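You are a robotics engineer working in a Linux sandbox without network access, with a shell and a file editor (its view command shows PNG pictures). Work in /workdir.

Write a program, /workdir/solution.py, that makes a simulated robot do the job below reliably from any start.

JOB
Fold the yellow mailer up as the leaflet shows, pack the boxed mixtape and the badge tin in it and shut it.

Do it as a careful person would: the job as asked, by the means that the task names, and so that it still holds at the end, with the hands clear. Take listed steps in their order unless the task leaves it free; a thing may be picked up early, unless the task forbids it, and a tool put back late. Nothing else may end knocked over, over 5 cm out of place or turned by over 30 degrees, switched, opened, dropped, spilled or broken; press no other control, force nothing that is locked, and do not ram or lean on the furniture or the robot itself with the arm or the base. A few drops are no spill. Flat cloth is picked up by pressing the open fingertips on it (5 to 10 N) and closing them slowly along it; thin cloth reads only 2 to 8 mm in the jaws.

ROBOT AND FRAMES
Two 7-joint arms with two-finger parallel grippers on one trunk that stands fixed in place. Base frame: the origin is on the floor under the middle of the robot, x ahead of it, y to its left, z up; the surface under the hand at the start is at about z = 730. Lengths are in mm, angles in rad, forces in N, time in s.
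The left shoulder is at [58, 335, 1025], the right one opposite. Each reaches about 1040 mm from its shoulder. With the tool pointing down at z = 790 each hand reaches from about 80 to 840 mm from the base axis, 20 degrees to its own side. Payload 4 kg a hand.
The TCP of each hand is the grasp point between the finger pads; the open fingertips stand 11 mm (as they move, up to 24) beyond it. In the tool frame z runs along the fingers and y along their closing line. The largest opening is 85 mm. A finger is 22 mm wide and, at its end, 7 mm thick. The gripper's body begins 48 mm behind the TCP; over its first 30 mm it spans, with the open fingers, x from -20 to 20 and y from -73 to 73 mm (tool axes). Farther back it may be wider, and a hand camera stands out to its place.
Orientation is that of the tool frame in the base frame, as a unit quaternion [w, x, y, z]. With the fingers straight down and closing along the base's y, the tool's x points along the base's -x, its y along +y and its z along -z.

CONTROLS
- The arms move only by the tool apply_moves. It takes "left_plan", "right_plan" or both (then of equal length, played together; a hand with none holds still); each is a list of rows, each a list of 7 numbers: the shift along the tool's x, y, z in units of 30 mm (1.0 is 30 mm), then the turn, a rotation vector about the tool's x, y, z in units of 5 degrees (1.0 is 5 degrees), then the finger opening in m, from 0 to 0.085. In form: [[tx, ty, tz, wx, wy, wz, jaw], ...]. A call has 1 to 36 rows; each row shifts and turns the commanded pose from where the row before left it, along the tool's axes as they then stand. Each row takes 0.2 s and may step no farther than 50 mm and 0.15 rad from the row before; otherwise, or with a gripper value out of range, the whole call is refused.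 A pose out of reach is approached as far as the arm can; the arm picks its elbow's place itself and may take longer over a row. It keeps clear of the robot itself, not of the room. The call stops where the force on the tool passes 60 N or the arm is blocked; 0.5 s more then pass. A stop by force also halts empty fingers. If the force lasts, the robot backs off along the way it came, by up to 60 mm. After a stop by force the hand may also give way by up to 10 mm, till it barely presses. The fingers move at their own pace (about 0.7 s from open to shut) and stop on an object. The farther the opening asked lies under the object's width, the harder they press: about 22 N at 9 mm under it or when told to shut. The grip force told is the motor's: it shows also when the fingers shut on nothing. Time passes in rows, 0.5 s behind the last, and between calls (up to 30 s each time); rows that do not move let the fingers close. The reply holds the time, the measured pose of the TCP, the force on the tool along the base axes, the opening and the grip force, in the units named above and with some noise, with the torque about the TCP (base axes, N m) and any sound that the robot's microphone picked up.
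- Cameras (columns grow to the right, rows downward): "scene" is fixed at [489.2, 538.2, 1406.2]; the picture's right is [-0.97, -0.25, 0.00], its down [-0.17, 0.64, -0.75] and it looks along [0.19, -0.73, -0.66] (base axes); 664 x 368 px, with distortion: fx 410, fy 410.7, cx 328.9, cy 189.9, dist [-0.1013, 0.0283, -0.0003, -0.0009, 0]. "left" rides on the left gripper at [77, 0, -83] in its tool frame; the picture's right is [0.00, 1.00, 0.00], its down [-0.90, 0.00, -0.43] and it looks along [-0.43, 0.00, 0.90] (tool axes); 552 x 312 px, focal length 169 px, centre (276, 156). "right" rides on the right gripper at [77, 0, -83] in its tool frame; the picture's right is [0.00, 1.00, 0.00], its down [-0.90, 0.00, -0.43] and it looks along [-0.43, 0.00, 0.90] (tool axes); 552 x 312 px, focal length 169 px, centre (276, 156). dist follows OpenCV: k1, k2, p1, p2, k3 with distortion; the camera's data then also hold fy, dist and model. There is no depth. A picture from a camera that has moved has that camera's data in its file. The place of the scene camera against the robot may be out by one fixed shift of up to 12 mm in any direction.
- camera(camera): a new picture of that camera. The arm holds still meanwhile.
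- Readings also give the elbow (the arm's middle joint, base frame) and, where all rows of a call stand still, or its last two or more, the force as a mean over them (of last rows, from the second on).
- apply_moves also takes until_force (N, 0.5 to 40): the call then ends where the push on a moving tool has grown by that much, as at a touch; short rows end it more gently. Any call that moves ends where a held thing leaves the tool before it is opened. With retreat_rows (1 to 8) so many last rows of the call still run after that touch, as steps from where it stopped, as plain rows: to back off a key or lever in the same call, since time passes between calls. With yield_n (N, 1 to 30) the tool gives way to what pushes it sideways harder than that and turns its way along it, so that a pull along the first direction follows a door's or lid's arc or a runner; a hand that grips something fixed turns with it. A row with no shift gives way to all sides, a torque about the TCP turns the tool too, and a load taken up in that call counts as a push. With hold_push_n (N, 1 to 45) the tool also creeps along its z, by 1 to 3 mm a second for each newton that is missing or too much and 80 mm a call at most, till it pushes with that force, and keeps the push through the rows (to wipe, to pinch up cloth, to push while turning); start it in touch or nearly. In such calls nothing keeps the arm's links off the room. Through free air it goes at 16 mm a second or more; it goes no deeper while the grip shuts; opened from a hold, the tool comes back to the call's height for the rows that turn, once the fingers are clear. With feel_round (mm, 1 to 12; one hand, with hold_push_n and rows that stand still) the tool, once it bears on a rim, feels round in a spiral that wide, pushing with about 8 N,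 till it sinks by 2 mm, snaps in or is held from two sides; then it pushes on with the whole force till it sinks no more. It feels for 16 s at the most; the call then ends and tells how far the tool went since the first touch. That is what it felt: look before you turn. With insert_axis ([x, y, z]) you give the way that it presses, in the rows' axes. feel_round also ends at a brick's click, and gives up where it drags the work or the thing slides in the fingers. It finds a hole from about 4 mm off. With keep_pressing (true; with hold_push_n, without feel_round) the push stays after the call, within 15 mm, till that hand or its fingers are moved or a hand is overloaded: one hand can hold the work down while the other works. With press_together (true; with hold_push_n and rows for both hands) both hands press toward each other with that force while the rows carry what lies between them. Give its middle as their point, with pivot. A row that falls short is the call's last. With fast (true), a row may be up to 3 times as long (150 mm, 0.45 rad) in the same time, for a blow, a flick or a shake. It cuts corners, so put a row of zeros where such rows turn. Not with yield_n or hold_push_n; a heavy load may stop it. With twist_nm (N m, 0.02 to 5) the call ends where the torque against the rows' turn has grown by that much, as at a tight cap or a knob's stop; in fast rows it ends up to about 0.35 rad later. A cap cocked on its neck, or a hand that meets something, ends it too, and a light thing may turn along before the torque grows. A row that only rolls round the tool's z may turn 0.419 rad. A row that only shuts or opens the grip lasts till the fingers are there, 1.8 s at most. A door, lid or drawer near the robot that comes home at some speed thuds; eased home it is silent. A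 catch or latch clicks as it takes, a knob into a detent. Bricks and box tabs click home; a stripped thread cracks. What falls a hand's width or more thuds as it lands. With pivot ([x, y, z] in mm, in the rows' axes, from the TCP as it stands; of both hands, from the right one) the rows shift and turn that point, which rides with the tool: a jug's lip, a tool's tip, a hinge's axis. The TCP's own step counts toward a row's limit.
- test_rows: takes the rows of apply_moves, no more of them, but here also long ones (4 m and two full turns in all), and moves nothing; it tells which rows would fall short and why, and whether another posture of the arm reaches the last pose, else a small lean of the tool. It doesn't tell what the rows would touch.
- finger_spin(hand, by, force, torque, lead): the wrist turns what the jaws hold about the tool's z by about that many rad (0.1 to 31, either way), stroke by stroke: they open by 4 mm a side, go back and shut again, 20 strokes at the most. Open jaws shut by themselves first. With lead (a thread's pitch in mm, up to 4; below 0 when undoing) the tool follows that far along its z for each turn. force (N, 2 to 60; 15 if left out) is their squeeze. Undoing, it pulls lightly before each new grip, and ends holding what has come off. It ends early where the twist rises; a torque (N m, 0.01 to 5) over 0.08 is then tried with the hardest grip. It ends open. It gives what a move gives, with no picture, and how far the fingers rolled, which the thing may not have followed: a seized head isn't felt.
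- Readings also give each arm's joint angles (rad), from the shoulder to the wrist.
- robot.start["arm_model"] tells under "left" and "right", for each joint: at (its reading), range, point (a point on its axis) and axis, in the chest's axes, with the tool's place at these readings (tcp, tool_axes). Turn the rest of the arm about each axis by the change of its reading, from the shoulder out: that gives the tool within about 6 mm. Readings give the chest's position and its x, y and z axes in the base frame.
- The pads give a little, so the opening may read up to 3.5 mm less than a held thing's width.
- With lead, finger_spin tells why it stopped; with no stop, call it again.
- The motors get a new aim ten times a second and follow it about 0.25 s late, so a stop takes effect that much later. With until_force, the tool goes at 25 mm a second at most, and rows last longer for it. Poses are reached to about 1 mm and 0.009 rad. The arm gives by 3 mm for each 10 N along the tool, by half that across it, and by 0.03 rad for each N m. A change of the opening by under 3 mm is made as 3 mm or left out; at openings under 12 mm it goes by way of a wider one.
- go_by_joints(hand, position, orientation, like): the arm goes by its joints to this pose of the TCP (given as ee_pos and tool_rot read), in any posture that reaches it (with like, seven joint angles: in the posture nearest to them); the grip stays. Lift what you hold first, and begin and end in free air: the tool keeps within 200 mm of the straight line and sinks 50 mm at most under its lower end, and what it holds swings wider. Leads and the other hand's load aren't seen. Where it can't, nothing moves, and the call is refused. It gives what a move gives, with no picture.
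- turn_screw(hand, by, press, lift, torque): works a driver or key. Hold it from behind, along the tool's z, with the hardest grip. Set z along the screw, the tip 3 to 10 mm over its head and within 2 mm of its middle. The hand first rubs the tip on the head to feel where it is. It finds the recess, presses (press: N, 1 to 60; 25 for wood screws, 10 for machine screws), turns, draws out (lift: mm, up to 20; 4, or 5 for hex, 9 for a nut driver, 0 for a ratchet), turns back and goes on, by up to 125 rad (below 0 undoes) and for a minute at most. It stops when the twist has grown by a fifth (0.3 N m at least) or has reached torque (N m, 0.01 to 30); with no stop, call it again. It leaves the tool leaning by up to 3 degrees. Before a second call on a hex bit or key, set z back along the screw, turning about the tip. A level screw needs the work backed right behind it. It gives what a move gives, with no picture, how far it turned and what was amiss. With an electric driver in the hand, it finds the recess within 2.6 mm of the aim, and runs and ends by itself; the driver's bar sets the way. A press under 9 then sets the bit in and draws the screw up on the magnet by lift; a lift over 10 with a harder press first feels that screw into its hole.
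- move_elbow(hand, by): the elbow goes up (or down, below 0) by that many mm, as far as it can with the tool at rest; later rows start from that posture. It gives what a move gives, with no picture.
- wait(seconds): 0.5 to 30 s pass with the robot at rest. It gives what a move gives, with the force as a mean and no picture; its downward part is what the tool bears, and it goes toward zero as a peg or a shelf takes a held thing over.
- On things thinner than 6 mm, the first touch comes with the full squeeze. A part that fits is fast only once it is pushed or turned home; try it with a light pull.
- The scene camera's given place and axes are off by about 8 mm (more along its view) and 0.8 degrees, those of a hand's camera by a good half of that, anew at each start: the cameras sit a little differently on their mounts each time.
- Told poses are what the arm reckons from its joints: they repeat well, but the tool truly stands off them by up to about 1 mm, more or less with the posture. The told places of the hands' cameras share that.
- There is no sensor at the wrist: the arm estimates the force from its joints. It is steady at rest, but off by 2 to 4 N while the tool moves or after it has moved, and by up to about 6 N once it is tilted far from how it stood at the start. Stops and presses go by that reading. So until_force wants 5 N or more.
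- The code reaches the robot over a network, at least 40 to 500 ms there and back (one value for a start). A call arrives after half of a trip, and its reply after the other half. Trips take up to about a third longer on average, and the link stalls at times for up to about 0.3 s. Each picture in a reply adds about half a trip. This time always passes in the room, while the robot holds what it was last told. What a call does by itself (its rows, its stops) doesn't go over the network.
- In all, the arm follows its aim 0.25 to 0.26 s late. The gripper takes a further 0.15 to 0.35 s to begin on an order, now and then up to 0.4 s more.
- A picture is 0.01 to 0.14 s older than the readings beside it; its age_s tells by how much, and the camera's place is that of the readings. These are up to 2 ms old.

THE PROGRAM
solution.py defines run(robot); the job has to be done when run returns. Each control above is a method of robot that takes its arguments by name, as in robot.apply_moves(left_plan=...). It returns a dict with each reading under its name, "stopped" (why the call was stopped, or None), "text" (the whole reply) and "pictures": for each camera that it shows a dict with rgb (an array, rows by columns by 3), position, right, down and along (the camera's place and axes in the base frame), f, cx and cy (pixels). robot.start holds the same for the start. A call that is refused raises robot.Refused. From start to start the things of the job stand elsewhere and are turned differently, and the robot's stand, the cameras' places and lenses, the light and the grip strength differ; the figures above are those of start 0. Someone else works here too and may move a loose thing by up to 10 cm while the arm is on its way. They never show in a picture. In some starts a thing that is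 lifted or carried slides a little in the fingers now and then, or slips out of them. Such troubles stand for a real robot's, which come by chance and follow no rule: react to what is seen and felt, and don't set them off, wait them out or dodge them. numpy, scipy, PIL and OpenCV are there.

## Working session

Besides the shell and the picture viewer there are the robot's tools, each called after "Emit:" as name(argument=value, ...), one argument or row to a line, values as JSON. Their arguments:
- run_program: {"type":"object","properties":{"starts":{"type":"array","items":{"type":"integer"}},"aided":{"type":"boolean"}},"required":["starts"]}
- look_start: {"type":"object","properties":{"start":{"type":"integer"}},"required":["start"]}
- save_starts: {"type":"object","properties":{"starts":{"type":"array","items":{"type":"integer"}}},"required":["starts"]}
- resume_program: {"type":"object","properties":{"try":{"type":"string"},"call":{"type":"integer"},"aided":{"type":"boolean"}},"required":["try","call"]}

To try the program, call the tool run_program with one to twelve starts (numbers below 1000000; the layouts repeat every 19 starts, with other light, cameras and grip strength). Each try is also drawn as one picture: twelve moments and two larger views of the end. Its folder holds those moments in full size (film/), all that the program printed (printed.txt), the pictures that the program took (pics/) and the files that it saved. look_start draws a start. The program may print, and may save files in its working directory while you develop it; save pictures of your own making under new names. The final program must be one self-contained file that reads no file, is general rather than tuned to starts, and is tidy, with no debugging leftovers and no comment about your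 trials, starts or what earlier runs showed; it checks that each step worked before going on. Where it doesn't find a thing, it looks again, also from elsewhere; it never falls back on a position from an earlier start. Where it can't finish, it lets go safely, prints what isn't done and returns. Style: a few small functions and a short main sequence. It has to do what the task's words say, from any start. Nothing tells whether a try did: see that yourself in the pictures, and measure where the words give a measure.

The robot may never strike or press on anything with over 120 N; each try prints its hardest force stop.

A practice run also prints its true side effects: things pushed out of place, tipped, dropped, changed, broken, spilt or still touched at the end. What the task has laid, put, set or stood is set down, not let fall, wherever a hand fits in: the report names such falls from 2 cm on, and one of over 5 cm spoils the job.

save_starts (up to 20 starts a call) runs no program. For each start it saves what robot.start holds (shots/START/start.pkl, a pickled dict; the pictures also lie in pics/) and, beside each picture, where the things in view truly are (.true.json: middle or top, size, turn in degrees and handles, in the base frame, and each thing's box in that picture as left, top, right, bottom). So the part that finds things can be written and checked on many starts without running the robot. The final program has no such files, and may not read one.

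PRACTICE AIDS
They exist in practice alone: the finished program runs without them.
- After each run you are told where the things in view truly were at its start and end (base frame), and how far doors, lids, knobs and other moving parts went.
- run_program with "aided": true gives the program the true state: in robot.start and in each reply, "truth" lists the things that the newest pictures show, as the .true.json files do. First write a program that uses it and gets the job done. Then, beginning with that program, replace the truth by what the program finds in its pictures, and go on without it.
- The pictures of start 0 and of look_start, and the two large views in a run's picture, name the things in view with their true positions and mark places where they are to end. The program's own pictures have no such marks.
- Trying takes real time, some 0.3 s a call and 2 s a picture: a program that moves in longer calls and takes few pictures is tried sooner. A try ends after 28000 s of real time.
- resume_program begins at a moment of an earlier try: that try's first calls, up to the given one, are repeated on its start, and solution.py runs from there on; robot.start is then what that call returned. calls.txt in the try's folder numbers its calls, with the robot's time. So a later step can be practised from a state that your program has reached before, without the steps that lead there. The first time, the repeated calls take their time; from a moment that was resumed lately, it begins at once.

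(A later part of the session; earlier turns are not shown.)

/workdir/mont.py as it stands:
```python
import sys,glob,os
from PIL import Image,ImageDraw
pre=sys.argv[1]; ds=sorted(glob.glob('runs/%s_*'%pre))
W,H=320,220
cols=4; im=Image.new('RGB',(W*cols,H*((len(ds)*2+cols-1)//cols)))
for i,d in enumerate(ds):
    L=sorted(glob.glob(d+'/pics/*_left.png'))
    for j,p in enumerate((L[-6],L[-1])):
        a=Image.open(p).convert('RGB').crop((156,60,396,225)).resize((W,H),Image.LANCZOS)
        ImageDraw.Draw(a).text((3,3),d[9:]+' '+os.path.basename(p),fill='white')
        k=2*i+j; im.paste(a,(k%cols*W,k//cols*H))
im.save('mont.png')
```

Emit:
run_program(
  starts=[410,411,412,413,414,415,416,417,418,419],
)

```text
start 410: the program ran to its end; ended at 470 s after 231 calls; force stops 0; side effects: none; picture: runs/082_start410/film.png
truly, at the start (base frame, mm): yellow mailer middle [602.0, -96.0, 731.0], turned -81.0 degrees; boxed mixtape middle [692.0, 231.0, 764.0], turned -63.0 degrees; yellow mailer inside top [606.0, -95.0, 733.0], turned -81.0 degrees; badge tin middle [694.0, -392.0, 740.0], turned -82.0 degrees; yellow mailer right front ear middle [546.0, -229.0, 731.0], turned to -0.0 degrees (shut 90.0, open 0.0); yellow mailer right inner wall middle [630.0, -277.0, 731.0], turned to 0.0 degrees (shut 90.0, open 0.0); yellow mailer left inner wall middle [573.0, 85.0, 731.0], turned to 0.0 degrees (shut 90.0, open 0.0); yellow mailer right wall top middle [626.0, -250.0, 731.0], turned to 0.0 degrees (shut 90.0, open 0.0); yellow mailer left wall top middle [577.0, 58.0, 731.0], turned to 0.0 degrees (shut 90.0, open 0.0); yellow mailer right outer wall middle [622.0, -222.0, 731.0], turned to 0.0 degrees (shut 90.0, open 0.0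); yellow mailer left outer wall middle [582.0, 31.0, 731.0], turned to 0.0 degrees (shut 90.0, open 0.0); yellow mailer left front ear middle [508.0, 13.0, 731.0], turned to -0.0 degrees (shut 90.0, open 0.0); yellow mailer left back ear middle [657.0, 37.0, 731.0], turned to 0.0 degrees (shut 90.0, open 0.0); yellow mailer right back ear middle [696.0, -205.0, 731.0], turned to 0.0 degrees (shut 90.0, open 0.0); yellow mailer front wall middle [526.0, -108.0, 731.0], turned to 0.0 degrees (shut 90.0, open 0.0); yellow mailer left lid wing middle [736.0, 36.0, 731.0], turned to 0.0 degrees (shut 90.0, open 0.0)
truly, at the end (base frame, mm): yellow mailer inside top [568.0, 1.0, 733.0], turned -90.0 degrees; yellow mailer left wall top middle [565.0, 101.0, 780.0], turned to 92.2 degrees (shut 90.0, open 0.0); yellow mailer right wall top middle [563.0, -99.0, 780.0], turned to 92.6 degrees (shut 90.0, open 0.0); yellow mailer left outer wall middle [565.0, 105.0, 756.0], turned to 89.4 degrees (shut 90.0, open 0.0); yellow mailer right outer wall middle [563.0, -102.0, 756.0], turned to 89.4 degrees (shut 90.0, open 0.0); yellow mailer left lid wing middle [564.0, 93.0, 761.0], turned to 89.4 degrees (shut 90.0, open 0.0); yellow mailer right lid wing middle [563.0, -91.0, 761.0], turned to 89.1 degrees (shut 90.0, open 0.0); yellow mailer right inner wall middle [563.0, -95.0, 756.0], turned to 86.5 degrees (shut 90.0, open 0.0); yellow mailer lid middle [564.0, 1.0, 779.0], turned to 90.6 degrees (shut 90.0, open 0.0); yellow mailer front wall middle [511.0, 2.0, 756.0], turned to 89.1 degrees (shut 90.0, open 0.0); yellow mailer tuck flap middle [514.0, 1.0, 756.0], turned to 89.0 degrees (shut 90.0, open 0.0); yellow mailer back wall middle [616.0, 1.0, 756.0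], turned to 91.4 degrees (shut 90.0, open 0.0)
truly, parts that move: yellow mailer right front ear turns from 90 (shut) to 0 (open) degrees: -0 at the start, -65.6 to 163.3 on the way, 89.4 at the end; yellow mailer right inner wall turns from 90 (shut) to 0 (open) degrees: 0 at the start, 0 to 109.4 on the way, 86.5 at the end; yellow mailer left inner wall turns from 90 (shut) to 0 (open) degrees: 0 at the start, 0 to 109.3 on the way, 86.9 at the end; yellow mailer right wall top turns from 90 (shut) to 0 (open) degrees: 0 at the start, 0 to 93.9 on the way, 92.6 at the end; yellow mailer left wall top turns from 90 (shut) to 0 (open) degrees: 0 at the start, 0 to 93.9 on the way, 92.2 at the end; yellow mailer right outer wall turns from 90 (shut) to 0 (open) degrees: 0 at the start, 0 to 90.6 on the way, 89.4 at the end; yellow mailer left outer wall turns from 90 (shut) to 0 (open) degrees: 0 at the start, 0 to 90.5 on the way, 89.4 at the end; yellow mailer left front ear turns from 90 (shut) to 0 (open) degrees: -0 at the start, -65.6 to 166.1 on the way, 89.4 at the end

start 411: the program ran to its end; ended at 481 s after 237 calls; force stops 0; side effects: none; picture: runs/082_start411/film.png
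truly, at the start (base frame, mm): yellow mailer middle [608.0, -48.0, 731.0], turned -109.0 degrees; boxed mixtape middle [788.0, 156.0, 764.0], turned -94.0 degrees; yellow mailer inside top [612.0, -49.0, 733.0], turned -109.0 degrees; badge tin middle [786.0, -362.0, 740.0], turned -113.0 degrees; yellow mailer left front ear middle [578.0, 93.0, 731.0], turned to -0.0 degrees (shut 90.0, open 0.0); yellow mailer left inner wall middle [669.0, 125.0, 731.0], turned to 0.0 degrees (shut 90.0, open 0.0); yellow mailer left wall top middle [660.0, 99.0, 731.0], turned to 0.0 degrees (shut 90.0, open 0.0); yellow mailer left outer wall middle [651.0, 73.0, 731.0], turned to 0.0 degrees (shut 90.0, open 0.0); yellow mailer front wall middle [536.0, -22.0, 731.0], turned to 0.0 degrees (shut 90.0, open 0.0); yellow mailer left back ear middle [720.0, 43.0, 731.0], turned to 0.0 degrees (shut 90.0, open 0.0); yellow mailer back wall middle [681.0, -73.0, 731.0], turned to -0.0 degrees (shut 90.0, open 0.0); yellow mailer right front ear middle [496.0, -138.0, 731.0], turned to -0.0 degrees (shut 90.0, open 0.0); yellow mailer left lid wing middle [790.0, 5.0, 731.0], turned to 0.0 degrees (shut 90.0, open 0.0)
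truly, at the end (base frame, mm): yellow mailer inside top [571.0, -3.0, 733.0], turned -90.0 degrees; yellow mailer right wall top middle [568.0, -103.0, 780.0], turned to 92.9 degrees (shut 90.0, open 0.0); yellow mailer left wall top middle [566.0, 97.0, 780.0], turned to 91.6 degrees (shut 90.0, open 0.0); yellow mailer right outer wall middle [568.0, -107.0, 756.0], turned to 89.4 degrees (shut 90.0, open 0.0); yellow mailer right lid wing middle [567.0, -94.0, 762.0], turned to 91.9 degrees (shut 90.0, open 0.0); yellow mailer right inner wall middle [568.0, -99.0, 756.0], turned to 86.3 degrees (shut 90.0, open 0.0); yellow mailer left outer wall middle [566.0, 101.0, 756.0], turned to 89.4 degrees (shut 90.0, open 0.0); yellow mailer left lid wing middle [566.0, 89.0, 762.0], turned to 88.8 degrees (shut 90.0, open 0.0); yellow mailer lid middle [567.0, -3.0, 779.0], turned to 89.7 degrees (shut 90.0, open 0.0); yellow mailer tuck flap middle [517.0, -4.0, 757.0], turned to 89.9 degrees (shut 90.0, open 0.0); yellow mailer front wall middle [514.0, -3.0, 756.0], turned to 89.0 degrees (shut 90.0, open 0.0); yellow mailer back wall middle [619.0, -3.0, 756.0], turned to 91.5 degrees (shut 90.0, open 0.0)
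truly, parts that move: yellow mailer left front ear turns from 90 (shut) to 0 (open) degrees: -0 at the start, -66.2 to 164.5 on the way, 89.4 at the end; yellow mailer left inner wall turns from 90 (shut) to 0 (open) degrees: 0 at the start, 0 to 104 on the way, 87.6 at the end; yellow mailer left wall top turns from 90 (shut) to 0 (open) degrees: 0 at the start, 0 to 93.8 on the way, 91.6 at the end; yellow mailer left outer wall turns from 90 (shut) to 0 (open) degrees: 0 at the start, 0 to 90.6 on the way, 89.4 at the end; yellow mailer front wall turns from 90 (shut) to 0 (open) degrees: 0 at the start, -1.1 to 157.1 on the way, 89 at the end; yellow mailer left back ear turns from 90 (shut) to 0 (open) degrees: 0 at the start, -46.4 to 162.8 on the way, 89.5 at the end; yellow mailer back wall turns from 90 (shut) to 0 (open) degrees: -0 at the start, -0.5 to 152.2 on the way, 91.5 at the end; yellow mailer right front ear turns from 90 (shut) to 0 (open) degrees: -0 at the start, -66.2 to 163.6 on the way, 89.4 at the end

start 412: the program ran to its end; ended at 465 s after 230 calls; force stops 0; side effects: none; picture: runs/082_start412/film.png
truly, at the start (base frame, mm): yellow mailer middle [624.0, -3.0, 731.0], turned -103.0 degrees; boxed mixtape middle [741.0, 224.0, 764.0], turned -82.0 degrees; yellow mailer inside top [628.0, -4.0, 733.0], turned -103.0 degrees; badge tin middle [744.0, -261.0, 740.0], turned -84.0 degrees; yellow mailer right inner wall middle [583.0, -182.0, 731.0], turned to 0.0 degrees (shut 90.0, open 0.0); yellow mailer right wall top middle [589.0, -155.0, 731.0], turned to 0.0 degrees (shut 90.0, open 0.0); yellow mailer right outer wall middle [595.0, -128.0, 731.0], turned to 0.0 degrees (shut 90.0, open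 0.0); yellow mailer right back ear middle [670.0, -139.0, 731.0], turned to 0.0 degrees (shut 90.0, open 0.0); yellow mailer right front ear middle [523.0, -106.0, 731.0], turned to -0.0 degrees (shut 90.0, open 0.0); yellow mailer right lid wing middle [749.0, -144.0, 731.0], turned to 0.0 degrees (shut 90.0, open 0.0); yellow mailer left front ear middle [577.0, 133.0, 731.0], turned to -0.0 degrees (shut 90.0, open 0.0); yellow mailer left inner wall middle [665.0, 175.0, 731.0], turned to 0.0 degrees (shut 90.0, open 0.0); yellow mailer left wall top middle [659.0, 149.0, 731.0], turned to 0.0 degrees (shut 90.0, open 0.0); yellow mailer left outer wall middle [652.0, 122.0, 731.0], turned to 0.0 degrees (shut 90.0, open 0.0); yellow mailer front wall middle [549.0, 14.0, 731.0], turned to 0.0 degrees (shut 90.0, open 0.0); yellow mailer back wall middle [699.0, -20.0, 731.0], turned to -0.0 degrees (shut 90.0, open 0.0)
truly, at the end (base frame, mm): yellow mailer inside top [565.0, 1.0, 733.0], turned -90.0 degrees; yellow mailer left wall top middle [561.0, 101.0, 780.0], turned to 91.7 degrees (shut 90.0, open 0.0); yellow mailer right wall top middle [561.0, -99.0, 780.0], turned to 92.4 degrees (shut 90.0, open 0.0); yellow mailer left outer wall middle [561.0, 104.0, 756.0], turned to 89.4 degrees (shut 90.0, open 0.0); yellow mailer right outer wall middle [561.0, -103.0, 756.0], turned to 89.4 degrees (shut 90.0, open 0.0); yellow mailer right lid wing middle [561.0, -91.0, 761.0], turned to 89.5 degrees (shut 90.0, open 0.0); yellow mailer left lid wing middle [560.0, 92.0, 762.0], turned to 92.0 degrees (shut 90.0, open 0.0); yellow mailer right inner wall middle [561.0, -96.0, 756.0], turned to 86.7 degrees (shut 90.0, open 0.0); yellow mailer lid middle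 [561.0, 1.0, 779.0], turned to 90.4 degrees (shut 90.0, open 0.0); yellow mailer tuck flap middle [511.0, 0.0, 756.0], turned to 89.2 degrees (shut 90.0, open 0.0); yellow mailer front wall middle [508.0, 1.0, 756.0], turned to 89.2 degrees (shut 90.0, open 0.0); yellow mailer back wall middle [613.0, 1.0, 756.0], turned to 91.3 degrees (shut 90.0, open 0.0)
truly, parts that move: yellow mailer right inner wall turns from 90 (shut) to 0 (open) degrees: 0 at the start, 0 to 110.3 on the way, 86.7 at the end; yellow mailer right wall top turns from 90 (shut) to 0 (open) degrees: 0 at the start, -0.1 to 93.9 on the way, 92.4 at the end; yellow mailer right outer wall turns from 90 (shut) to 0 (open) degrees: 0 at the start, 0 to 90.6 on the way, 89.4 at the end; yellow mailer right back ear turns from 90 (shut) to 0 (open) degrees: 0 at the start, -51.1 to 160.3 on the way, 89.5 at the end; yellow mailer right front ear turns from 90 (shut) to 0 (open) degrees: -0 at the start, -66.3 to 164.9 on the way, 89.4 at the end; yellow mailer right lid wing turns from 90 (shut) to 0 (open) degrees: 0 at the start, 0 to 166 on the way, 89.5 at the end; yellow mailer left front ear turns from 90 (shut) to 0 (open) degrees: -0 at the start, -66.3 to 167.5 on the way, 89.4 at the end; yellow mailer left inner wall turns from 90 (shut) to 0 (open) degrees: 0 at the start, 0 to 107.7 on the way, 87.5 at the end

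start 413: the program ran to its end; ended at 442 s after 229 calls; force stops 0; side effects: none; picture: runs/082_start413/film.png
truly, at the start (base frame, mm): yellow mailer middle [592.0, -153.0, 731.0], turned -106.0 degrees; boxed mixtape middle [754.0, 142.0, 764.0], turned -115.0 degrees; yellow mailer inside top [596.0, -154.0, 733.0], turned -106.0 degrees; badge tin middle [696.0, -424.0, 740.0], turned -87.0 degrees; yellow mailer left front ear middle [553.0, -15.0, 731.0], turned to -0.0 degrees (shut 90.0, open 0.0); yellow mailer right front ear middle [486.0, -250.0, 731.0], turned to -0.0 degrees (shut 90.0, open 0.0); yellow mailer left wall top middle [635.0, -3.0, 731.0], turned to 0.0 degrees (shut 90.0, open 0.0); yellow mailer right wall top middle [550.0, -303.0, 731.0], turned to 0.0 degrees (shut 90.0, open 0.0); yellow mailer left outer wall middle [627.0, -30.0, 731.0], turned to 0.0 degrees (shut 90.0, open 0.0); yellow mailer front wall middle [518.0, -132.0, 731.0], turned to 0.0 degrees (shut 90.0, open 0.0); yellow mailer right inner wall middle [542.0, -329.0, 731.0], turned to 0.0 degrees (shut 90.0, open 0.0); yellow mailer left inner wall middle [642.0, 23.0, 731.0], turned to 0.0 degrees (shut 90.0, open 0.0); yellow mailer right outer wall middle [557.0, -276.0, 731.0], turned to 0.0 degrees (shut 90.0, open 0.0); yellow mailer right back ear middle [631.0, -292.0, 731.0], turned to 0.0 degrees (shut 90.0, open 0.0); yellow mailer left back ear middle [698.0, -56.0, 731.0], turned to 0.0 degrees (shut 90.0, open 0.0); yellow mailer back wall middle [666.0, -174.0, 731.0], turned to -0.0 degrees (shut 90.0, open 0.0)
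truly, at the end (base frame, mm): yellow mailer inside top [567.0, 0.0, 733.0], turned -90.0 degrees; yellow mailer left wall top middle [562.0, 101.0, 780.0], turned to 91.7 degrees (shut 90.0, open 0.0); yellow mailer right wall top middle [563.0, -100.0, 780.0], turned to 92.4 degrees (shut 90.0, open 0.0); yellow mailer right outer wall middle [563.0, -103.0, 756.0], turned to 89.4 degrees (shut 90.0, open 0.0); yellow mailer left outer wall middle [562.0, 104.0, 756.0], turned to 89.4 degrees (shut 90.0, open 0.0); yellow mailer right lid wing middle [563.0, -92.0, 761.0], turned to 89.8 degrees (shut 90.0, open 0.0); yellow mailer left lid wing middle [562.0, 92.0, 761.0], turned to 90.1 degrees (shut 90.0, open 0.0); yellow mailer right inner wall middle [563.0, -96.0, 756.0], turned to 86.8 degrees (shut 90.0, open 0.0); yellow mailer lid middle [563.0, 0.0, 779.0], turned to 90.4 degrees (shut 90.0, open 0.0); yellow mailer tuck flap middle [513.0, 0.0, 756.0], turned to 89.1 degrees (shut 90.0, open 0.0); yellow mailer front wall middle [510.0, 0.0, 756.0], turned to 89.0 degrees (shut 90.0, open 0.0); yellow mailer back wall middle [615.0, 1.0, 756.0], turned to 91.4 degrees (shut 90.0, open 0.0)
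truly, parts that move: yellow mailer left front ear turns from 90 (shut) to 0 (open) degrees: -0 at the start, -70.3 to 159.6 on the way, 89.4 at the end; yellow mailer right front ear turns from 90 (shut) to 0 (open) degrees: -0 at the start, -70.3 to 164.3 on the way, 89.4 at the end; yellow mailer left wall top turns from 90 (shut) to 0 (open) degrees: 0 at the start, 0 to 93.7 on the way, 91.7 at the end; yellow mailer right wall top turns from 90 (shut) to 0 (open) degrees: 0 at the start, 0 to 93.9 on the way, 92.4 at the end; yellow mailer left outer wall turns from 90 (shut) to 0 (open) degrees: 0 at the start, 0 to 90.6 on the way, 89.4 at the end; yellow mailer front wall turns from 90 (shut) to 0 (open) degrees: 0 at the start, -1.3 to 158.3 on the way, 89 at the end; yellow mailer right inner wall turns from 90 (shut) to 0 (open) degrees: 0 at the start, 0 to 109.6 on the way, 86.8 at the end; yellow mailer left inner wall turns from 90 (shut) to 0 (open) degrees: 0 at the start, 0 to 105.9 on the way, 87.5 at the end

start 414: the program ran to its end; ended at 471 s after 241 calls; force stops 0; side effects: none; picture: runs/082_start414/film.png
truly, at the start (base frame, mm): yellow mailer middle [592.0, -72.0, 731.0], turned -95.0 degrees; boxed mixtape middle [755.0, 284.0, 764.0], turned -61.0 degrees; yellow mailer inside top [596.0, -73.0, 733.0], turned -95.0 degrees; badge tin middle [788.0, -279.0, 740.0], turned -115.0 degrees; yellow mailer right front ear middle [507.0, -189.0, 731.0], turned to -0.0 degrees (shut 90.0, open 0.0); yellow mailer right inner wall middle [578.0, -255.0, 731.0], turned to 0.0 degrees (shut 90.0, open 0.0); yellow mailer right wall top middle [580.0, -228.0, 731.0], turned to 0.0 degrees (shut 90.0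, open 0.0); yellow mailer right outer wall middle [582.0, -200.0, 731.0], turned to 0.0 degrees (shut 90.0, open 0.0); yellow mailer right back ear middle [658.0, -201.0, 731.0], turned to 0.0 degrees (shut 90.0, open 0.0); yellow mailer front wall middle [516.0, -66.0, 731.0], turned to 0.0 degrees (shut 90.0, open 0.0); yellow mailer back wall middle [669.0, -78.0, 731.0], turned to -0.0 degrees (shut 90.0, open 0.0); yellow mailer right lid wing middle [737.0, -194.0, 731.0], turned to 0.0 degrees (shut 90.0, open 0.0); yellow mailer left front ear middle [527.0, 56.0, 731.0], turned to -0.0 degrees (shut 90.0, open 0.0); yellow mailer lid middle [744.0, -84.0, 731.0], turned to -0.0 degrees (shut 90.0, open 0.0); yellow mailer left outer wall middle [602.0, 55.0, 731.0], turned to 0.0 degrees (shut 90.0, open 0.0)
truly, at the end (base frame, mm): yellow mailer inside top [566.0, 1.0, 733.0], turned -90.0 degrees; yellow mailer left wall top middle [562.0, 101.0, 780.0], turned to 91.5 degrees (shut 90.0, open 0.0); yellow mailer right wall top middle [562.0, -99.0, 780.0], turned to 92.4 degrees (shut 90.0, open 0.0); yellow mailer left outer wall middle [562.0, 104.0, 756.0], turned to 89.4 degrees (shut 90.0, open 0.0); yellow mailer right outer wall middle [562.0, -103.0, 756.0], turned to 89.4 degrees (shut 90.0, open 0.0); yellow mailer left lid wing middle [562.0, 92.0, 761.0], turned to 91.2 degrees (shut 90.0, open 0.0); yellow mailer right lid wing middle [562.0, -91.0, 761.0], turned to 91.7 degrees (shut 90.0, open 0.0); yellow mailer right inner wall middle [562.0, -96.0, 756.0], turned to 86.8 degrees (shut 90.0, open 0.0); yellow mailer lid middle [562.0, 1.0, 778.0], turned to 90.9 degrees (shut 90.0, open 0.0); yellow mailer front wall middle [509.0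, 1.0, 756.0], turned to 89.0 degrees (shut 90.0, open 0.0); yellow mailer back wall middle [614.0, 1.0, 756.0], turned to 91.4 degrees (shut 90.0, open 0.0)
truly, parts that move: yellow mailer right front ear turns from 90 (shut) to 0 (open) degrees: -0 at the start, -64.5 to 165.4 on the way, 89.4 at the end; yellow mailer right inner wall turns from 90 (shut) to 0 (open) degrees: 0 at the start, 0 to 110.3 on the way, 86.8 at the end; yellow mailer right wall top turns from 90 (shut) to 0 (open) degrees: 0 at the start, -0.1 to 94.1 on the way, 92.4 at the end; yellow mailer right outer wall turns from 90 (shut) to 0 (open) degrees: 0 at the start, 0 to 90.6 on the way, 89.4 at the end; yellow mailer right back ear turns from 90 (shut) to 0 (open) degrees: 0 at the start, -51.1 to 161.9 on the way, 89.5 at the end; yellow mailer front wall turns from 90 (shut) to 0 (open) degrees: 0 at the start, -0.9 to 156.5 on the way, 89 at the end; yellow mailer back wall turns from 90 (shut) to 0 (open) degrees: -0 at the start, -0.4 to 152.4 on the way, 91.4 at the end; yellow mailer right lid wing turns from 90 (shut) to 0 (open) degrees: 0 at the start, 0 to 172 on the way, 91.7 at the end

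start 415: the program ran to its end; ended at 457 s after 235 calls; force stops 0; side effects: none; picture: runs/082_start415/film.png
truly, at the start (base frame, mm): yellow mailer middle [632.0, -134.0, 731.0], turned -97.0 degrees; boxed mixtape middle [764.0, 164.0, 764.0], turned -118.0 degrees; yellow mailer inside top [636.0, -134.0, 733.0], turned -97.0 degrees; badge tin middle [759.0, -337.0, 740.0], turned -94.0 degrees; yellow mailer right inner wall middle [611.0, -315.0, 731.0], turned to 0.0 degrees (shut 90.0, open 0.0); yellow mailer right front ear middle [543.0, -246.0, 731.0], turned to -0.0 degrees (shut 90.0, open 0.0); yellow mailer right wall top middle [614.0, -288.0, 731.0], turned to 0.0 degrees (shut 90.0, open 0.0); yellow mailer right outer wall middle [617.0, -261.0, 731.0], turned to 0.0 degrees (shut 90.0, open 0.0); yellow mailer left front ear middle [571.0, -3.0, 731.0], turned to -0.0 degrees (shut 90.0, open 0.0); yellow mailer left inner wall middle [653.0, 48.0, 731.0], turned to 0.0 degrees (shut 90.0, open 0.0); yellow mailer left wall top middle [650.0, 21.0, 731.0], turned to 0.0 degrees (shut 90.0, open 0.0); yellow mailer right back ear middle [693.0, -264.0, 731.0], turned to 0.0 degrees (shut 90.0, open 0.0); yellow mailer left outer wall middle [647.0, -6.0, 731.0], turned to 0.0 degrees (shut 90.0, open 0.0); yellow mailer front wall middle [556.0, -125.0, 731.0], turned to 0.0 degrees (shut 90.0, open 0.0); yellow mailer left back ear middle [722.0, -21.0, 731.0], turned to 0.0 degrees (shut 90.0, open 0.0); yellow mailer right lid wing middle [772.0, -260.0, 731.0], turned to 0.0 degrees (shut 90.0, open 0.0)
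truly, at the end (base frame, mm): yellow mailer inside top [565.0, 2.0, 733.0], turned -90.0 degrees; yellow mailer left wall top middle [561.0, 102.0, 780.0], turned to 91.4 degrees (shut 90.0, open 0.0); yellow mailer right wall top middle [561.0, -99.0, 780.0], turned to 92.5 degrees (shut 90.0, open 0.0); yellow mailer left outer wall middle [561.0, 105.0, 756.0], turned to 89.4 degrees (shut 90.0, open 0.0); yellow mailer right outer wall middle [561.0, -102.0, 756.0], turned to 89.4 degrees (shut 90.0, open 0.0); yellow mailer left lid wing middle [560.0, 93.0, 762.0], turned to 91.1 degrees (shut 90.0, open 0.0); yellow mailer right lid wing middle [560.0, -91.0, 762.0], turned to 89.7 degrees (shut 90.0, open 0.0); yellow mailer right inner wall middle [561.0, -95.0, 756.0], turned to 86.6 degrees (shut 90.0, open 0.0); yellow mailer lid middle [561.0, 2.0, 779.0], turned to 90.1 degrees (shut 90.0, open 0.0); yellow mailer tuck flap middle [511.0, 1.0, 757.0], turned to 89.4 degrees (shut 90.0, open 0.0); yellow mailer front wall middle [508.0, 2.0, 756.0], turned to 89.0 degrees (shut 90.0, open 0.0); yellow mailer back wall middle [613.0, 2.0, 756.0], turned to 91.4 degrees (shut 90.0, open 0.0)
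truly, parts that move: yellow mailer right inner wall turns from 90 (shut) to 0 (open) degrees: 0 at the start, 0 to 110.7 on the way, 86.6 at the end; yellow mailer right front ear turns from 90 (shut) to 0 (open) degrees: -0 at the start, -65.1 to 164.6 on the way, 89.4 at the end; yellow mailer right wall top turns from 90 (shut) to 0 (open) degrees: 0 at the start, 0 to 93.9 on the way, 92.5 at the end; yellow mailer right outer wall turns from 90 (shut) to 0 (open) degrees: 0 at the start, 0 to 90.6 on the way, 89.4 at the end; yellow mailer left front ear turns from 90 (shut) to 0 (open) degrees: -0 at the start, -65.1 to 166.7 on the way, 89.4 at the end; yellow mailer left inner wall turns from 90 (shut) to 0 (open) degrees: 0 at the start, 0 to 105.4 on the way, 87.7 at the end; yellow mailer left wall top turns from 90 (shut) to 0 (open) degrees: 0 at the start, 0 to 93.7 on the way, 91.4 at the end; yellow mailer right back ear turns from 90 (shut) to 0 (open) degrees: 0 at the start, -50.7 to 160.8 on the way, 89.5 at the end

start 416: the program ran to its end; ended at 476 s after 256 calls; force stops 0; side effects: none; picture: runs/082_start416/film.png
truly, at the start (base frame, mm): yellow mailer middle [635.0, -37.0, 731.0], turned -60.0 degrees; boxed mixtape middle [747.0, 249.0, 764.0], turned -87.0 degrees; yellow mailer inside top [639.0, -35.0, 733.0], turned -60.0 degrees; badge tin middle [643.0, -361.0, 740.0], turned -83.0 degrees; yellow mailer right front ear middle [630.0, -180.0, 731.0], turned to -0.0 degrees (shut 90.0, open 0.0); yellow mailer front wall middle [569.0, -75.0, 731.0], turned to 0.0 degrees (shut 90.0, open 0.0); yellow mailer right outer wall middle [699.0, -148.0, 731.0], turned to 0.0 degrees (shut 90.0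, open 0.0); yellow mailer right wall top middle [713.0, -172.0, 731.0], turned to 0.0 degrees (shut 90.0, open 0.0); yellow mailer right inner wall middle [726.0, -196.0, 731.0], turned to 0.0 degrees (shut 90.0, open 0.0)
truly, at the end (base frame, mm): yellow mailer inside top [565.0, 4.0, 733.0], turned -90.0 degrees; yellow mailer left wall top middle [561.0, 104.0, 780.0], turned to 92.0 degrees (shut 90.0, open 0.0); yellow mailer right wall top middle [562.0, -96.0, 780.0], turned to 92.3 degrees (shut 90.0, open 0.0); yellow mailer left outer wall middle [561.0, 107.0, 756.0], turned to 89.4 degrees (shut 90.0, open 0.0); yellow mailer left lid wing middle [561.0, 95.0, 762.0], turned to 92.9 degrees (shut 90.0, open 0.0); yellow mailer right outer wall middle [562.0, -100.0, 756.0], turned to 89.4 degrees (shut 90.0, open 0.0); yellow mailer right lid wing middle [562.0, -87.0, 762.0], turned to 94.3 degrees (shut 90.0, open 0.0); yellow mailer right inner wall middle [562.0, -93.0, 756.0], turned to 86.8 degrees (shut 90.0, open 0.0); yellow mailer lid middle [562.0, 4.0, 779.0], turned to 90.3 degrees (shut 90.0, open 0.0); yellow mailer tuck flap middle [512.0, 3.0, 757.0], turned to 89.2 degrees (shut 90.0, open 0.0); yellow mailer front wall middle [509.0, 3.0, 756.0], turned to 89.2 degrees (shut 90.0, open 0.0); yellow mailer back wall middle [613.0, 4.0, 756.0], turned to 91.3 degrees (shut 90.0, open 0.0)
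truly, parts that move: yellow mailer right front ear turns from 90 (shut) to 0 (open) degrees: -0 at the start, -56.4 to 164.6 on the way, 89.4 at the end; yellow mailer front wall turns from 90 (shut) to 0 (open) degrees: 0 at the start, -1.2 to 154.1 on the way, 89.2 at the end; yellow mailer right outer wall turns from 90 (shut) to 0 (open) degrees: 0 at the start, 0 to 90.6 on the way, 89.4 at the end; yellow mailer right wall top turns from 90 (shut) to 0 (open) degrees: 0 at the start, -0.1 to 94 on the way, 92.3 at the end; yellow mailer right inner wall turns from 90 (shut) to 0 (open) degrees: 0 at the start, 0 to 109.9 on the way, 86.8 at the end; yellow mailer left inner wall turns from 90 (shut) to 0 (open) degrees: 0 at the start, 0 to 107.7 on the way, 87.1 at the end; yellow mailer left wall top turns from 90 (shut) to 0 (open) degrees: 0 at the start, 0 to 93.6 on the way, 92 at the end; yellow mailer left outer wall turns from 90 (shut) to 0 (open) degrees: 0 at the start, 0 to 90.6 on the way, 89.4 at the end

start 417: the program ran to its end; ended at 495 s after 241 calls; force stops 0; side effects: none; picture: runs/082_start417/film.png
truly, at the start (base frame, mm): yellow mailer middle [628.0, 31.0, 731.0], turned -92.0 degrees; boxed mixtape middle [604.0, 289.0, 764.0], turned -55.0 degrees; yellow mailer inside top [632.0, 31.0, 733.0], turned -92.0 degrees; badge tin middle [822.0, -286.0, 740.0], turned -93.0 degrees; yellow mailer left front ear middle [557.0, 157.0, 731.0], turned to -0.0 degrees (shut 90.0, open 0.0); yellow mailer front wall middle [551.0, 34.0, 731.0], turned to 0.0 degrees (shut 90.0, open 0.0); yellow mailer left outer wall middle [633.0, 159.0, 731.0], turned to 0.0 degrees (shut 90.0, open 0.0); yellow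 mailer left wall top middle [634.0, 187.0, 731.0], turned to 0.0 degrees (shut 90.0, open 0.0); yellow mailer left inner wall middle [635.0, 214.0, 731.0], turned to 0.0 degrees (shut 90.0, open 0.0); yellow mailer right front ear middle [548.0, -88.0, 731.0], turned to -0.0 degrees (shut 90.0, open 0.0); yellow mailer left back ear middle [708.0, 151.0, 731.0], turned to 0.0 degrees (shut 90.0, open 0.0)
truly, at the end (base frame, mm): yellow mailer inside top [569.0, 0.0, 733.0], turned -91.0 degrees; yellow mailer right wall top middle [563.0, -100.0, 780.0], turned to 92.6 degrees (shut 90.0, open 0.0); yellow mailer left wall top middle [567.0, 101.0, 780.0], turned to 91.4 degrees (shut 90.0, open 0.0); yellow mailer right outer wall middle [563.0, -103.0, 756.0], turned to 89.4 degrees (shut 90.0, open 0.0); yellow mailer left outer wall middle [567.0, 104.0, 756.0], turned to 89.4 degrees (shut 90.0, open 0.0); yellow mailer right lid wing middle [563.0, -91.0, 761.0], turned to 90.9 degrees (shut 90.0, open 0.0); yellow mailer left lid wing middle [566.0, 92.0, 761.0], turned to 91.7 degrees (shut 90.0, open 0.0); yellow mailer right inner wall middle [563.0, -96.0, 756.0], turned to 86.5 degrees (shut 90.0, open 0.0); yellow mailer left inner wall middle [566.0, 97.0, 756.0], turned to 87.7 degrees (shut 90.0, open 0.0); yellow mailer lid middle [565.0, 0.0, 779.0], turned to 90.8 degrees (shut 90.0, open 0.0); yellow mailer front wall middle [512.0, 1.0, 756.0], turned to 89.1 degrees (shut 90.0, open 0.0); yellow mailer back wall middle [617.0, 0.0, 756.0], turned to 91.4 degrees (shut 90.0, open 0.0)
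truly, parts that move: yellow mailer left front ear turns from 90 (shut) to 0 (open) degrees: -0 at the start, -66.7 to 164.6 on the way, 89.4 at the end; yellow mailer front wall turns from 90 (shut) to 0 (open) degrees: 0 at the start, -1 to 157.2 on the way, 89.1 at the end; yellow mailer left outer wall turns from 90 (shut) to 0 (open) degrees: 0 at the start, 0 to 90.6 on the way, 89.4 at the end; yellow mailer left wall top turns from 90 (shut) to 0 (open) degrees: 0 at the start, 0 to 93.6 on the way, 91.4 at the end; yellow mailer left inner wall turns from 90 (shut) to 0 (open) degrees: 0 at the start, 0 to 110.4 on the way, 87.7 at the end; yellow mailer right front ear turns from 90 (shut) to 0 (open) degrees: -0 at the start, -66.7 to 165.3 on the way, 89.4 at the end; yellow mailer left back ear turns from 90 (shut) to 0 (open) degrees: 0 at the start, -46.8 to 162.7 on the way, 89.5 at the end; yellow mailer back wall turns from 90 (shut) to 0 (open) degrees: -0 at the start, -0.5 to 152.3 on the way, 91.4 at the end

start 418: the program ran to its end; ended at 435 s after 229 calls; force stops 0; side effects: none; picture: runs/082_start418/film.png
truly, at the start (base frame, mm): yellow mailer middle [620.0, -14.0, 731.0], turned -109.0 degrees; boxed mixtape middle [807.0, 185.0, 764.0], turned -126.0 degrees; yellow mailer inside top [624.0, -15.0, 733.0], turned -109.0 degrees; badge tin middle [719.0, -310.0, 740.0], turned -57.0 degrees; yellow mailer right inner wall middle [561.0, -188.0, 731.0], turned to 0.0 degrees (shut 90.0, open 0.0); yellow mailer right wall top middle [570.0, -162.0, 731.0], turned to 0.0 degrees (shut 90.0, open 0.0); yellow mailer right front ear middle [509.0, -106.0, 731.0], turned to -0.0 degrees (shut 90.0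, open 0.0); yellow mailer right outer wall middle [579.0, -135.0, 731.0], turned to 0.0 degrees (shut 90.0, open 0.0); yellow mailer right back ear middle [653.0, -154.0, 731.0], turned to 0.0 degrees (shut 90.0, open 0.0); yellow mailer right lid wing middle [731.0, -167.0, 731.0], turned to 0.0 degrees (shut 90.0, open 0.0); yellow mailer front wall middle [547.0, 11.0, 731.0], turned to 0.0 degrees (shut 90.0, open 0.0); yellow mailer back wall middle [693.0, -39.0, 731.0], turned to -0.0 degrees (shut 90.0, open 0.0)
truly, at the end (base frame, mm): yellow mailer inside top [567.0, -1.0, 733.0], turned -89.0 degrees; yellow mailer left wall top middle [561.0, 100.0, 780.0], turned to 91.8 degrees (shut 90.0, open 0.0); yellow mailer right wall top middle [564.0, -101.0, 780.0], turned to 92.7 degrees (shut 90.0, open 0.0); yellow mailer left outer wall middle [561.0, 103.0, 756.0], turned to 89.4 degrees (shut 90.0, open 0.0); yellow mailer right outer wall middle [564.0, -104.0, 756.0], turned to 89.4 degrees (shut 90.0, open 0.0); yellow mailer left lid wing middle [561.0, 92.0, 761.0], turned to 88.6 degrees (shut 90.0, open 0.0); yellow mailer right lid wing middle [564.0, -93.0, 761.0], turned to 89.4 degrees (shut 90.0, open 0.0); yellow mailer right inner wall middle [564.0, -97.0, 756.0], turned to 86.5 degrees (shut 90.0, open 0.0); yellow mailer lid middle [563.0, -1.0, 779.0], turned to 90.9 degrees (shut 90.0, open 0.0); yellow mailer front wall middle [510.0, -1.0, 756.0], turned to 89.2 degrees (shut 90.0, open 0.0); yellow mailer back wall middle [614.0, 0.0, 756.0], turned to 91.3 degrees (shut 90.0, open 0.0)
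truly, parts that move: yellow mailer right inner wall turns from 90 (shut) to 0 (open) degrees: 0 at the start, 0 to 109.6 on the way, 86.5 at the end; yellow mailer right wall top turns from 90 (shut) to 0 (open) degrees: 0 at the start, 0 to 94 on the way, 92.7 at the end; yellow mailer right front ear turns from 90 (shut) to 0 (open) degrees: -0 at the start, -55.7 to 164.1 on the way, 89.4 at the end; yellow mailer right outer wall turns from 90 (shut) to 0 (open) degrees: 0 at the start, 0 to 90.6 on the way, 89.4 at the end; yellow mailer right back ear turns from 90 (shut) to 0 (open) degrees: 0 at the start, -50 to 161.1 on the way, 89.5 at the end; yellow mailer right lid wing turns from 90 (shut) to 0 (open) degrees: 0 at the start, -0.6 to 165.9 on the way, 89.4 at the end; yellow mailer front wall turns from 90 (shut) to 0 (open) degrees: 0 at the start, -0.9 to 153.9 on the way, 89.2 at the end; yellow mailer back wall turns from 90 (shut) to 0 (open) degrees: -0 at the start, -0.5 to 152.1 on the way, 91.3 at the end

start 419: the program ran to its end; ended at 419 s after 229 calls; force stops 0; side effects: none; picture: runs/082_start419/film.png
truly, at the start (base frame, mm): yellow mailer middle [623.0, 18.0, 731.0], turned -105.0 degrees; boxed mixtape middle [864.0, 165.0, 764.0], turned -95.0 degrees; yellow mailer inside top [627.0, 17.0, 733.0], turned -105.0 degrees; badge tin middle [657.0, -257.0, 740.0], turned -101.0 degrees; yellow mailer left front ear middle [581.0, 156.0, 731.0], turned to -0.0 degrees (shut 90.0, open 0.0); yellow mailer front wall middle [549.0, 38.0, 731.0], turned to 0.0 degrees (shut 90.0, open 0.0); yellow mailer left outer wall middle [656.0, 142.0, 731.0], turned to 0.0 degrees (shut 90.0, open 0.0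); yellow mailer left wall top middle [663.0, 169.0, 731.0], turned to 0.0 degrees (shut 90.0, open 0.0); yellow mailer left inner wall middle [670.0, 195.0, 731.0], turned to 0.0 degrees (shut 90.0, open 0.0); yellow mailer right inner wall middle [576.0, -159.0, 731.0], turned to 0.0 degrees (shut 90.0, open 0.0); yellow mailer right wall top middle [583.0, -132.0, 731.0], turned to 0.0 degrees (shut 90.0, open 0.0); yellow mailer right front ear middle [518.0, -81.0, 731.0], turned to -0.0 degrees (shut 90.0, open 0.0); yellow mailer right outer wall middle [590.0, -106.0, 731.0], turned to 0.0 degrees (shut 90.0, open 0.0); yellow mailer left back ear middle [727.0, 117.0, 731.0], turned to 0.0 degrees (shut 90.0, open 0.0); yellow mailer right back ear middle [664.0, -120.0, 731.0], turned to 0.0 degrees (shut 90.0, open 0.0); yellow mailer back wall middle [697.0, -2.0, 731.0], turned to -0.0 degrees (shut 90.0, open 0.0)
truly, at the end (base frame, mm): yellow mailer inside top [565.0, -1.0, 733.0], turned -90.0 degrees; yellow mailer right wall top middle [560.0, -101.0, 780.0], turned to 92.6 degrees (shut 90.0, open 0.0); yellow mailer left wall top middle [561.0, 100.0, 780.0], turned to 91.2 degrees (shut 90.0, open 0.0); yellow mailer right outer wall middle [560.0, -104.0, 756.0], turned to 89.4 degrees (shut 90.0, open 0.0); yellow mailer left outer wall middle [561.0, 103.0, 756.0], turned to 89.4 degrees (shut 90.0, open 0.0); yellow mailer right lid wing middle [560.0, -93.0, 761.0], turned to 90.1 degrees (shut 90.0, open 0.0); yellow mailer right inner wall middle [560.0, -97.0, 756.0], turned to 86.6 degrees (shut 90.0, open 0.0); yellow mailer left lid wing middle [561.0, 91.0, 761.0], turned to 91.1 degrees (shut 90.0, open 0.0); yellow mailer lid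 middle [561.0, -1.0, 779.0], turned to 90.2 degrees (shut 90.0, open 0.0); yellow mailer tuck flap middle [511.0, 0.0, 756.0], turned to 89.3 degrees (shut 90.0, open 0.0); yellow mailer front wall middle [508.0, 0.0, 756.0], turned to 89.0 degrees (shut 90.0, open 0.0); yellow mailer back wall middle [612.0, -1.0, 756.0], turned to 91.4 degrees (shut 90.0, open 0.0)
truly, parts that move: yellow mailer left front ear turns from 90 (shut) to 0 (open) degrees: -0 at the start, -62.2 to 168.5 on the way, 89.4 at the end; yellow mailer front wall turns from 90 (shut) to 0 (open) degrees: 0 at the start, -0.8 to 155.8 on the way, 89 at the end; yellow mailer left outer wall turns from 90 (shut) to 0 (open) degrees: 0 at the start, 0 to 90.6 on the way, 89.4 at the end; yellow mailer left wall top turns from 90 (shut) to 0 (open) degrees: 0 at the start, 0 to 92.8 on the way, 91.2 at the end; yellow mailer left inner wall turns from 90 (shut) to 0 (open) degrees: 0 at the start, 0 to 107.8 on the way, 88 at the end; yellow mailer right inner wall turns from 90 (shut) to 0 (open) degrees: 0 at the start, 0 to 111.1 on the way, 86.6 at the end; yellow mailer right wall top turns from 90 (shut) to 0 (open) degrees: 0 at the start, 0 to 94 on the way, 92.6 at the end; yellow mailer right front ear turns from 90 (shut) to 0 (open) degrees: -0 at the start, -62.2 to 164.8 on the way, 89.5 at the end
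```

```bash
cd /workdir; wc -c runs/082_*/printed.txt | tail -11; python mont.py 082; for d in runs/082_*; do echo $d $(ls $d/pics/*.png | wc -l) $(grep -c . $d/calls.txt); done; cat strip.py; ls runs/082_start416/pics/*.png | xargs -n1 basename | tr '\n' ' '
```

```text
0 runs/082_start410/printed.txt
0 runs/082_start411/printed.txt
0 runs/082_start412/printed.txt
0 runs/082_start413/printed.txt
0 runs/082_start414/printed.txt
0 runs/082_start415/printed.txt
0 runs/082_start416/printed.txt
0 runs/082_start417/printed.txt
0 runs/082_start418/printed.txt
0 runs/082_start419/printed.txt
0 total
runs/082_start410 53 231
runs/082_start411 57 237
runs/082_start412 53 230
runs/082_start413 53 229
runs/082_start414 56 241
runs/082_start415 56 235
runs/082_start416 62 256
runs/082_start417 56 241
runs/082_start418 53 229
runs/082_start419 53 229
import sys,glob,os
from PIL import Image,ImageDraw
d,a,b=sys.argv[1],int(sys.argv[2]),int(sys.argv[3])
P=[p for p in sorted(glob.glob('runs/%s/pics/*.png'%d)) if a<=int(os.path.basename(p)[:3])<=b]
cols=4; W,H=368,208; im=Image.new('RGB',(W*cols,H*((len(P)+cols-1)//cols)))
for k,p in enumerate(P):
    x=Image.open(p).convert('RGB').resize((W,H),Image.LANCZOS); ImageDraw.Draw(x).text((3,3),os.path.basename(p),fill='white'); im.paste(x,(k%cols*W,k//cols*H))
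im.save('mont.png'); print(len(P))
000_left.png 000_right.png 000_scene.png 005_left.png 006_right.png 009_left.png 010_right.png 012_left.png 013_right.png 017_left.png 019_left.png 033_left.png 036_left.png 037_right.png 043_left.png 044_right.png 059_left.png 073_right.png 081_right.png 086_right.png 104_right.png 111_left.png 119_left.png 135_left.png 138_left.png 139_right.png 148_left.png 149_right.png 155_left.png 157_left.png 159_left.png 161_left.png 172_left.png 175_left.png 178_left.png 179_right.png 184_right.png 186_right.png 188_right.png 191_right.png 194_right.png 196_right.png 198_right.png 207_right.png 209_right.png 211_right.png 214_right.png 216_right.png 218_right.png 229_right.png 231_right.png 235_left.png 236_right.png 247_left.png 248_right.png 260_left.png 261_right.png 274_left.png 275_right.png 280_left.png 289_left.png 290_right.png 
```

View /workdir/mont.png

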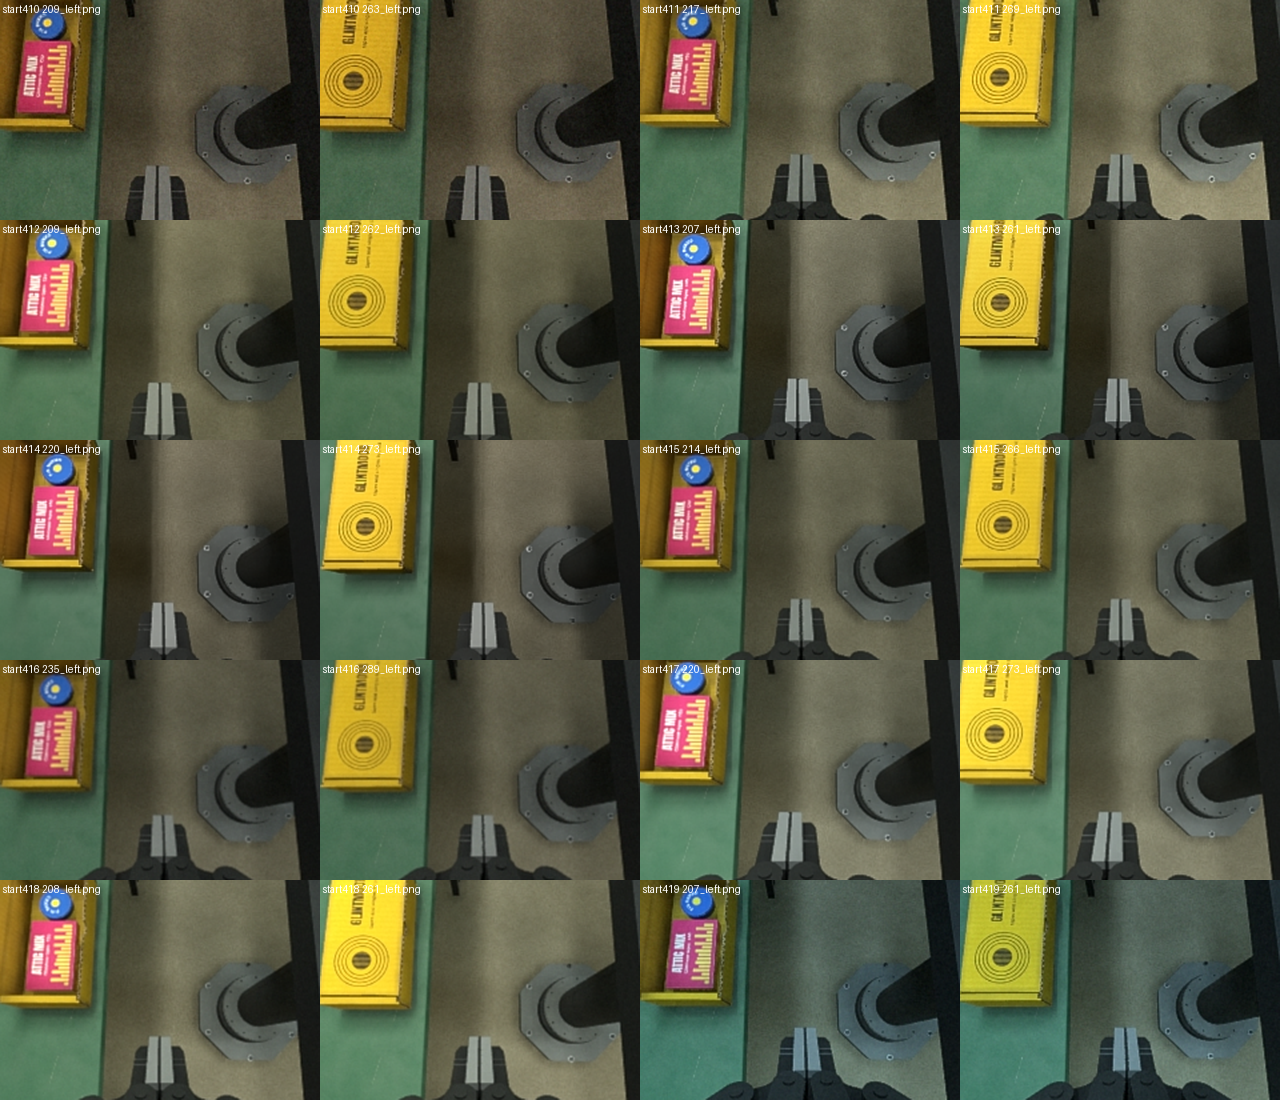

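```bash
cd /workdir; python strip.py 082_start416 184 231; cp mont.png m416.png; for s in 411 415 414 417; do echo $s; ls runs/082_start$s/pics/*.png | xargs -n1 basename | sed 's/.png//;s/_left/l/;s/_right/r/' | tr '\n' ' '; echo; done; ls runs/082_start416
```

```text
15
411
000l 000r 000_scene 005l 006r 009l 010r 012l 013r 017l 019l 033l 036r 038l 039r 046l 047r 062l 075r 084r 089r 106r 114l 121l 137l 141l 142r 151l 152r 157l 159l 161l 163l 175l 177l 180l 181r 186r 189r 191r 193r 196r 198r 200r 211r 213r 217l 218r 229l 230r 242l 243r 255l 256r 261l 269l 270r 
415
000l 000r 000_scene 005l 006r 009l 010r 012l 013r 017l 019l 033l 036l 037r 043l 044r 059l 073r 081r 086r 104r 111l 119l 135l 138l 139r 148l 149r 155l 157l 159l 161l 164l 167l 169l 180l 182l 185l 186r 192r 194r 196r 198r 209r 211r 214l 215r 226l 227r 239l 240r 252l 253r 259l 266l 267r 
414
000l 000r 000_scene 005l 006r 009l 010r 012l 013r 017l 019l 033l 036l 037r 043l 044r 059l 073r 081r 086r 104r 111l 119l 136l 139l 140r 150l 151r 156l 158l 160l 162l 174l 176l 179l 180r 185r 188r 190r 192r 200r 202r 204r 215r 217r 220l 221r 232l 233r 245l 246r 258l 259r 265l 273l 274r 
417
000l 000r 000_scene 005l 006r 009l 010r 012l 013r 017l 019l 033l 036l 037r 043l 044r 059l 073r 081r 086r 104r 111l 119l 136l 139l 140r 149l 150r 156l 158l 160l 162l 174l 176l 179l 180r 185r 188r 190r 192r 200r 202r 204r 215r 217r 220l 221r 232l 233r 245l 246r 258l 259r 265l 273l 274r 
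calls.txt
film
film.png
pics
printed.txt
solution.py
```

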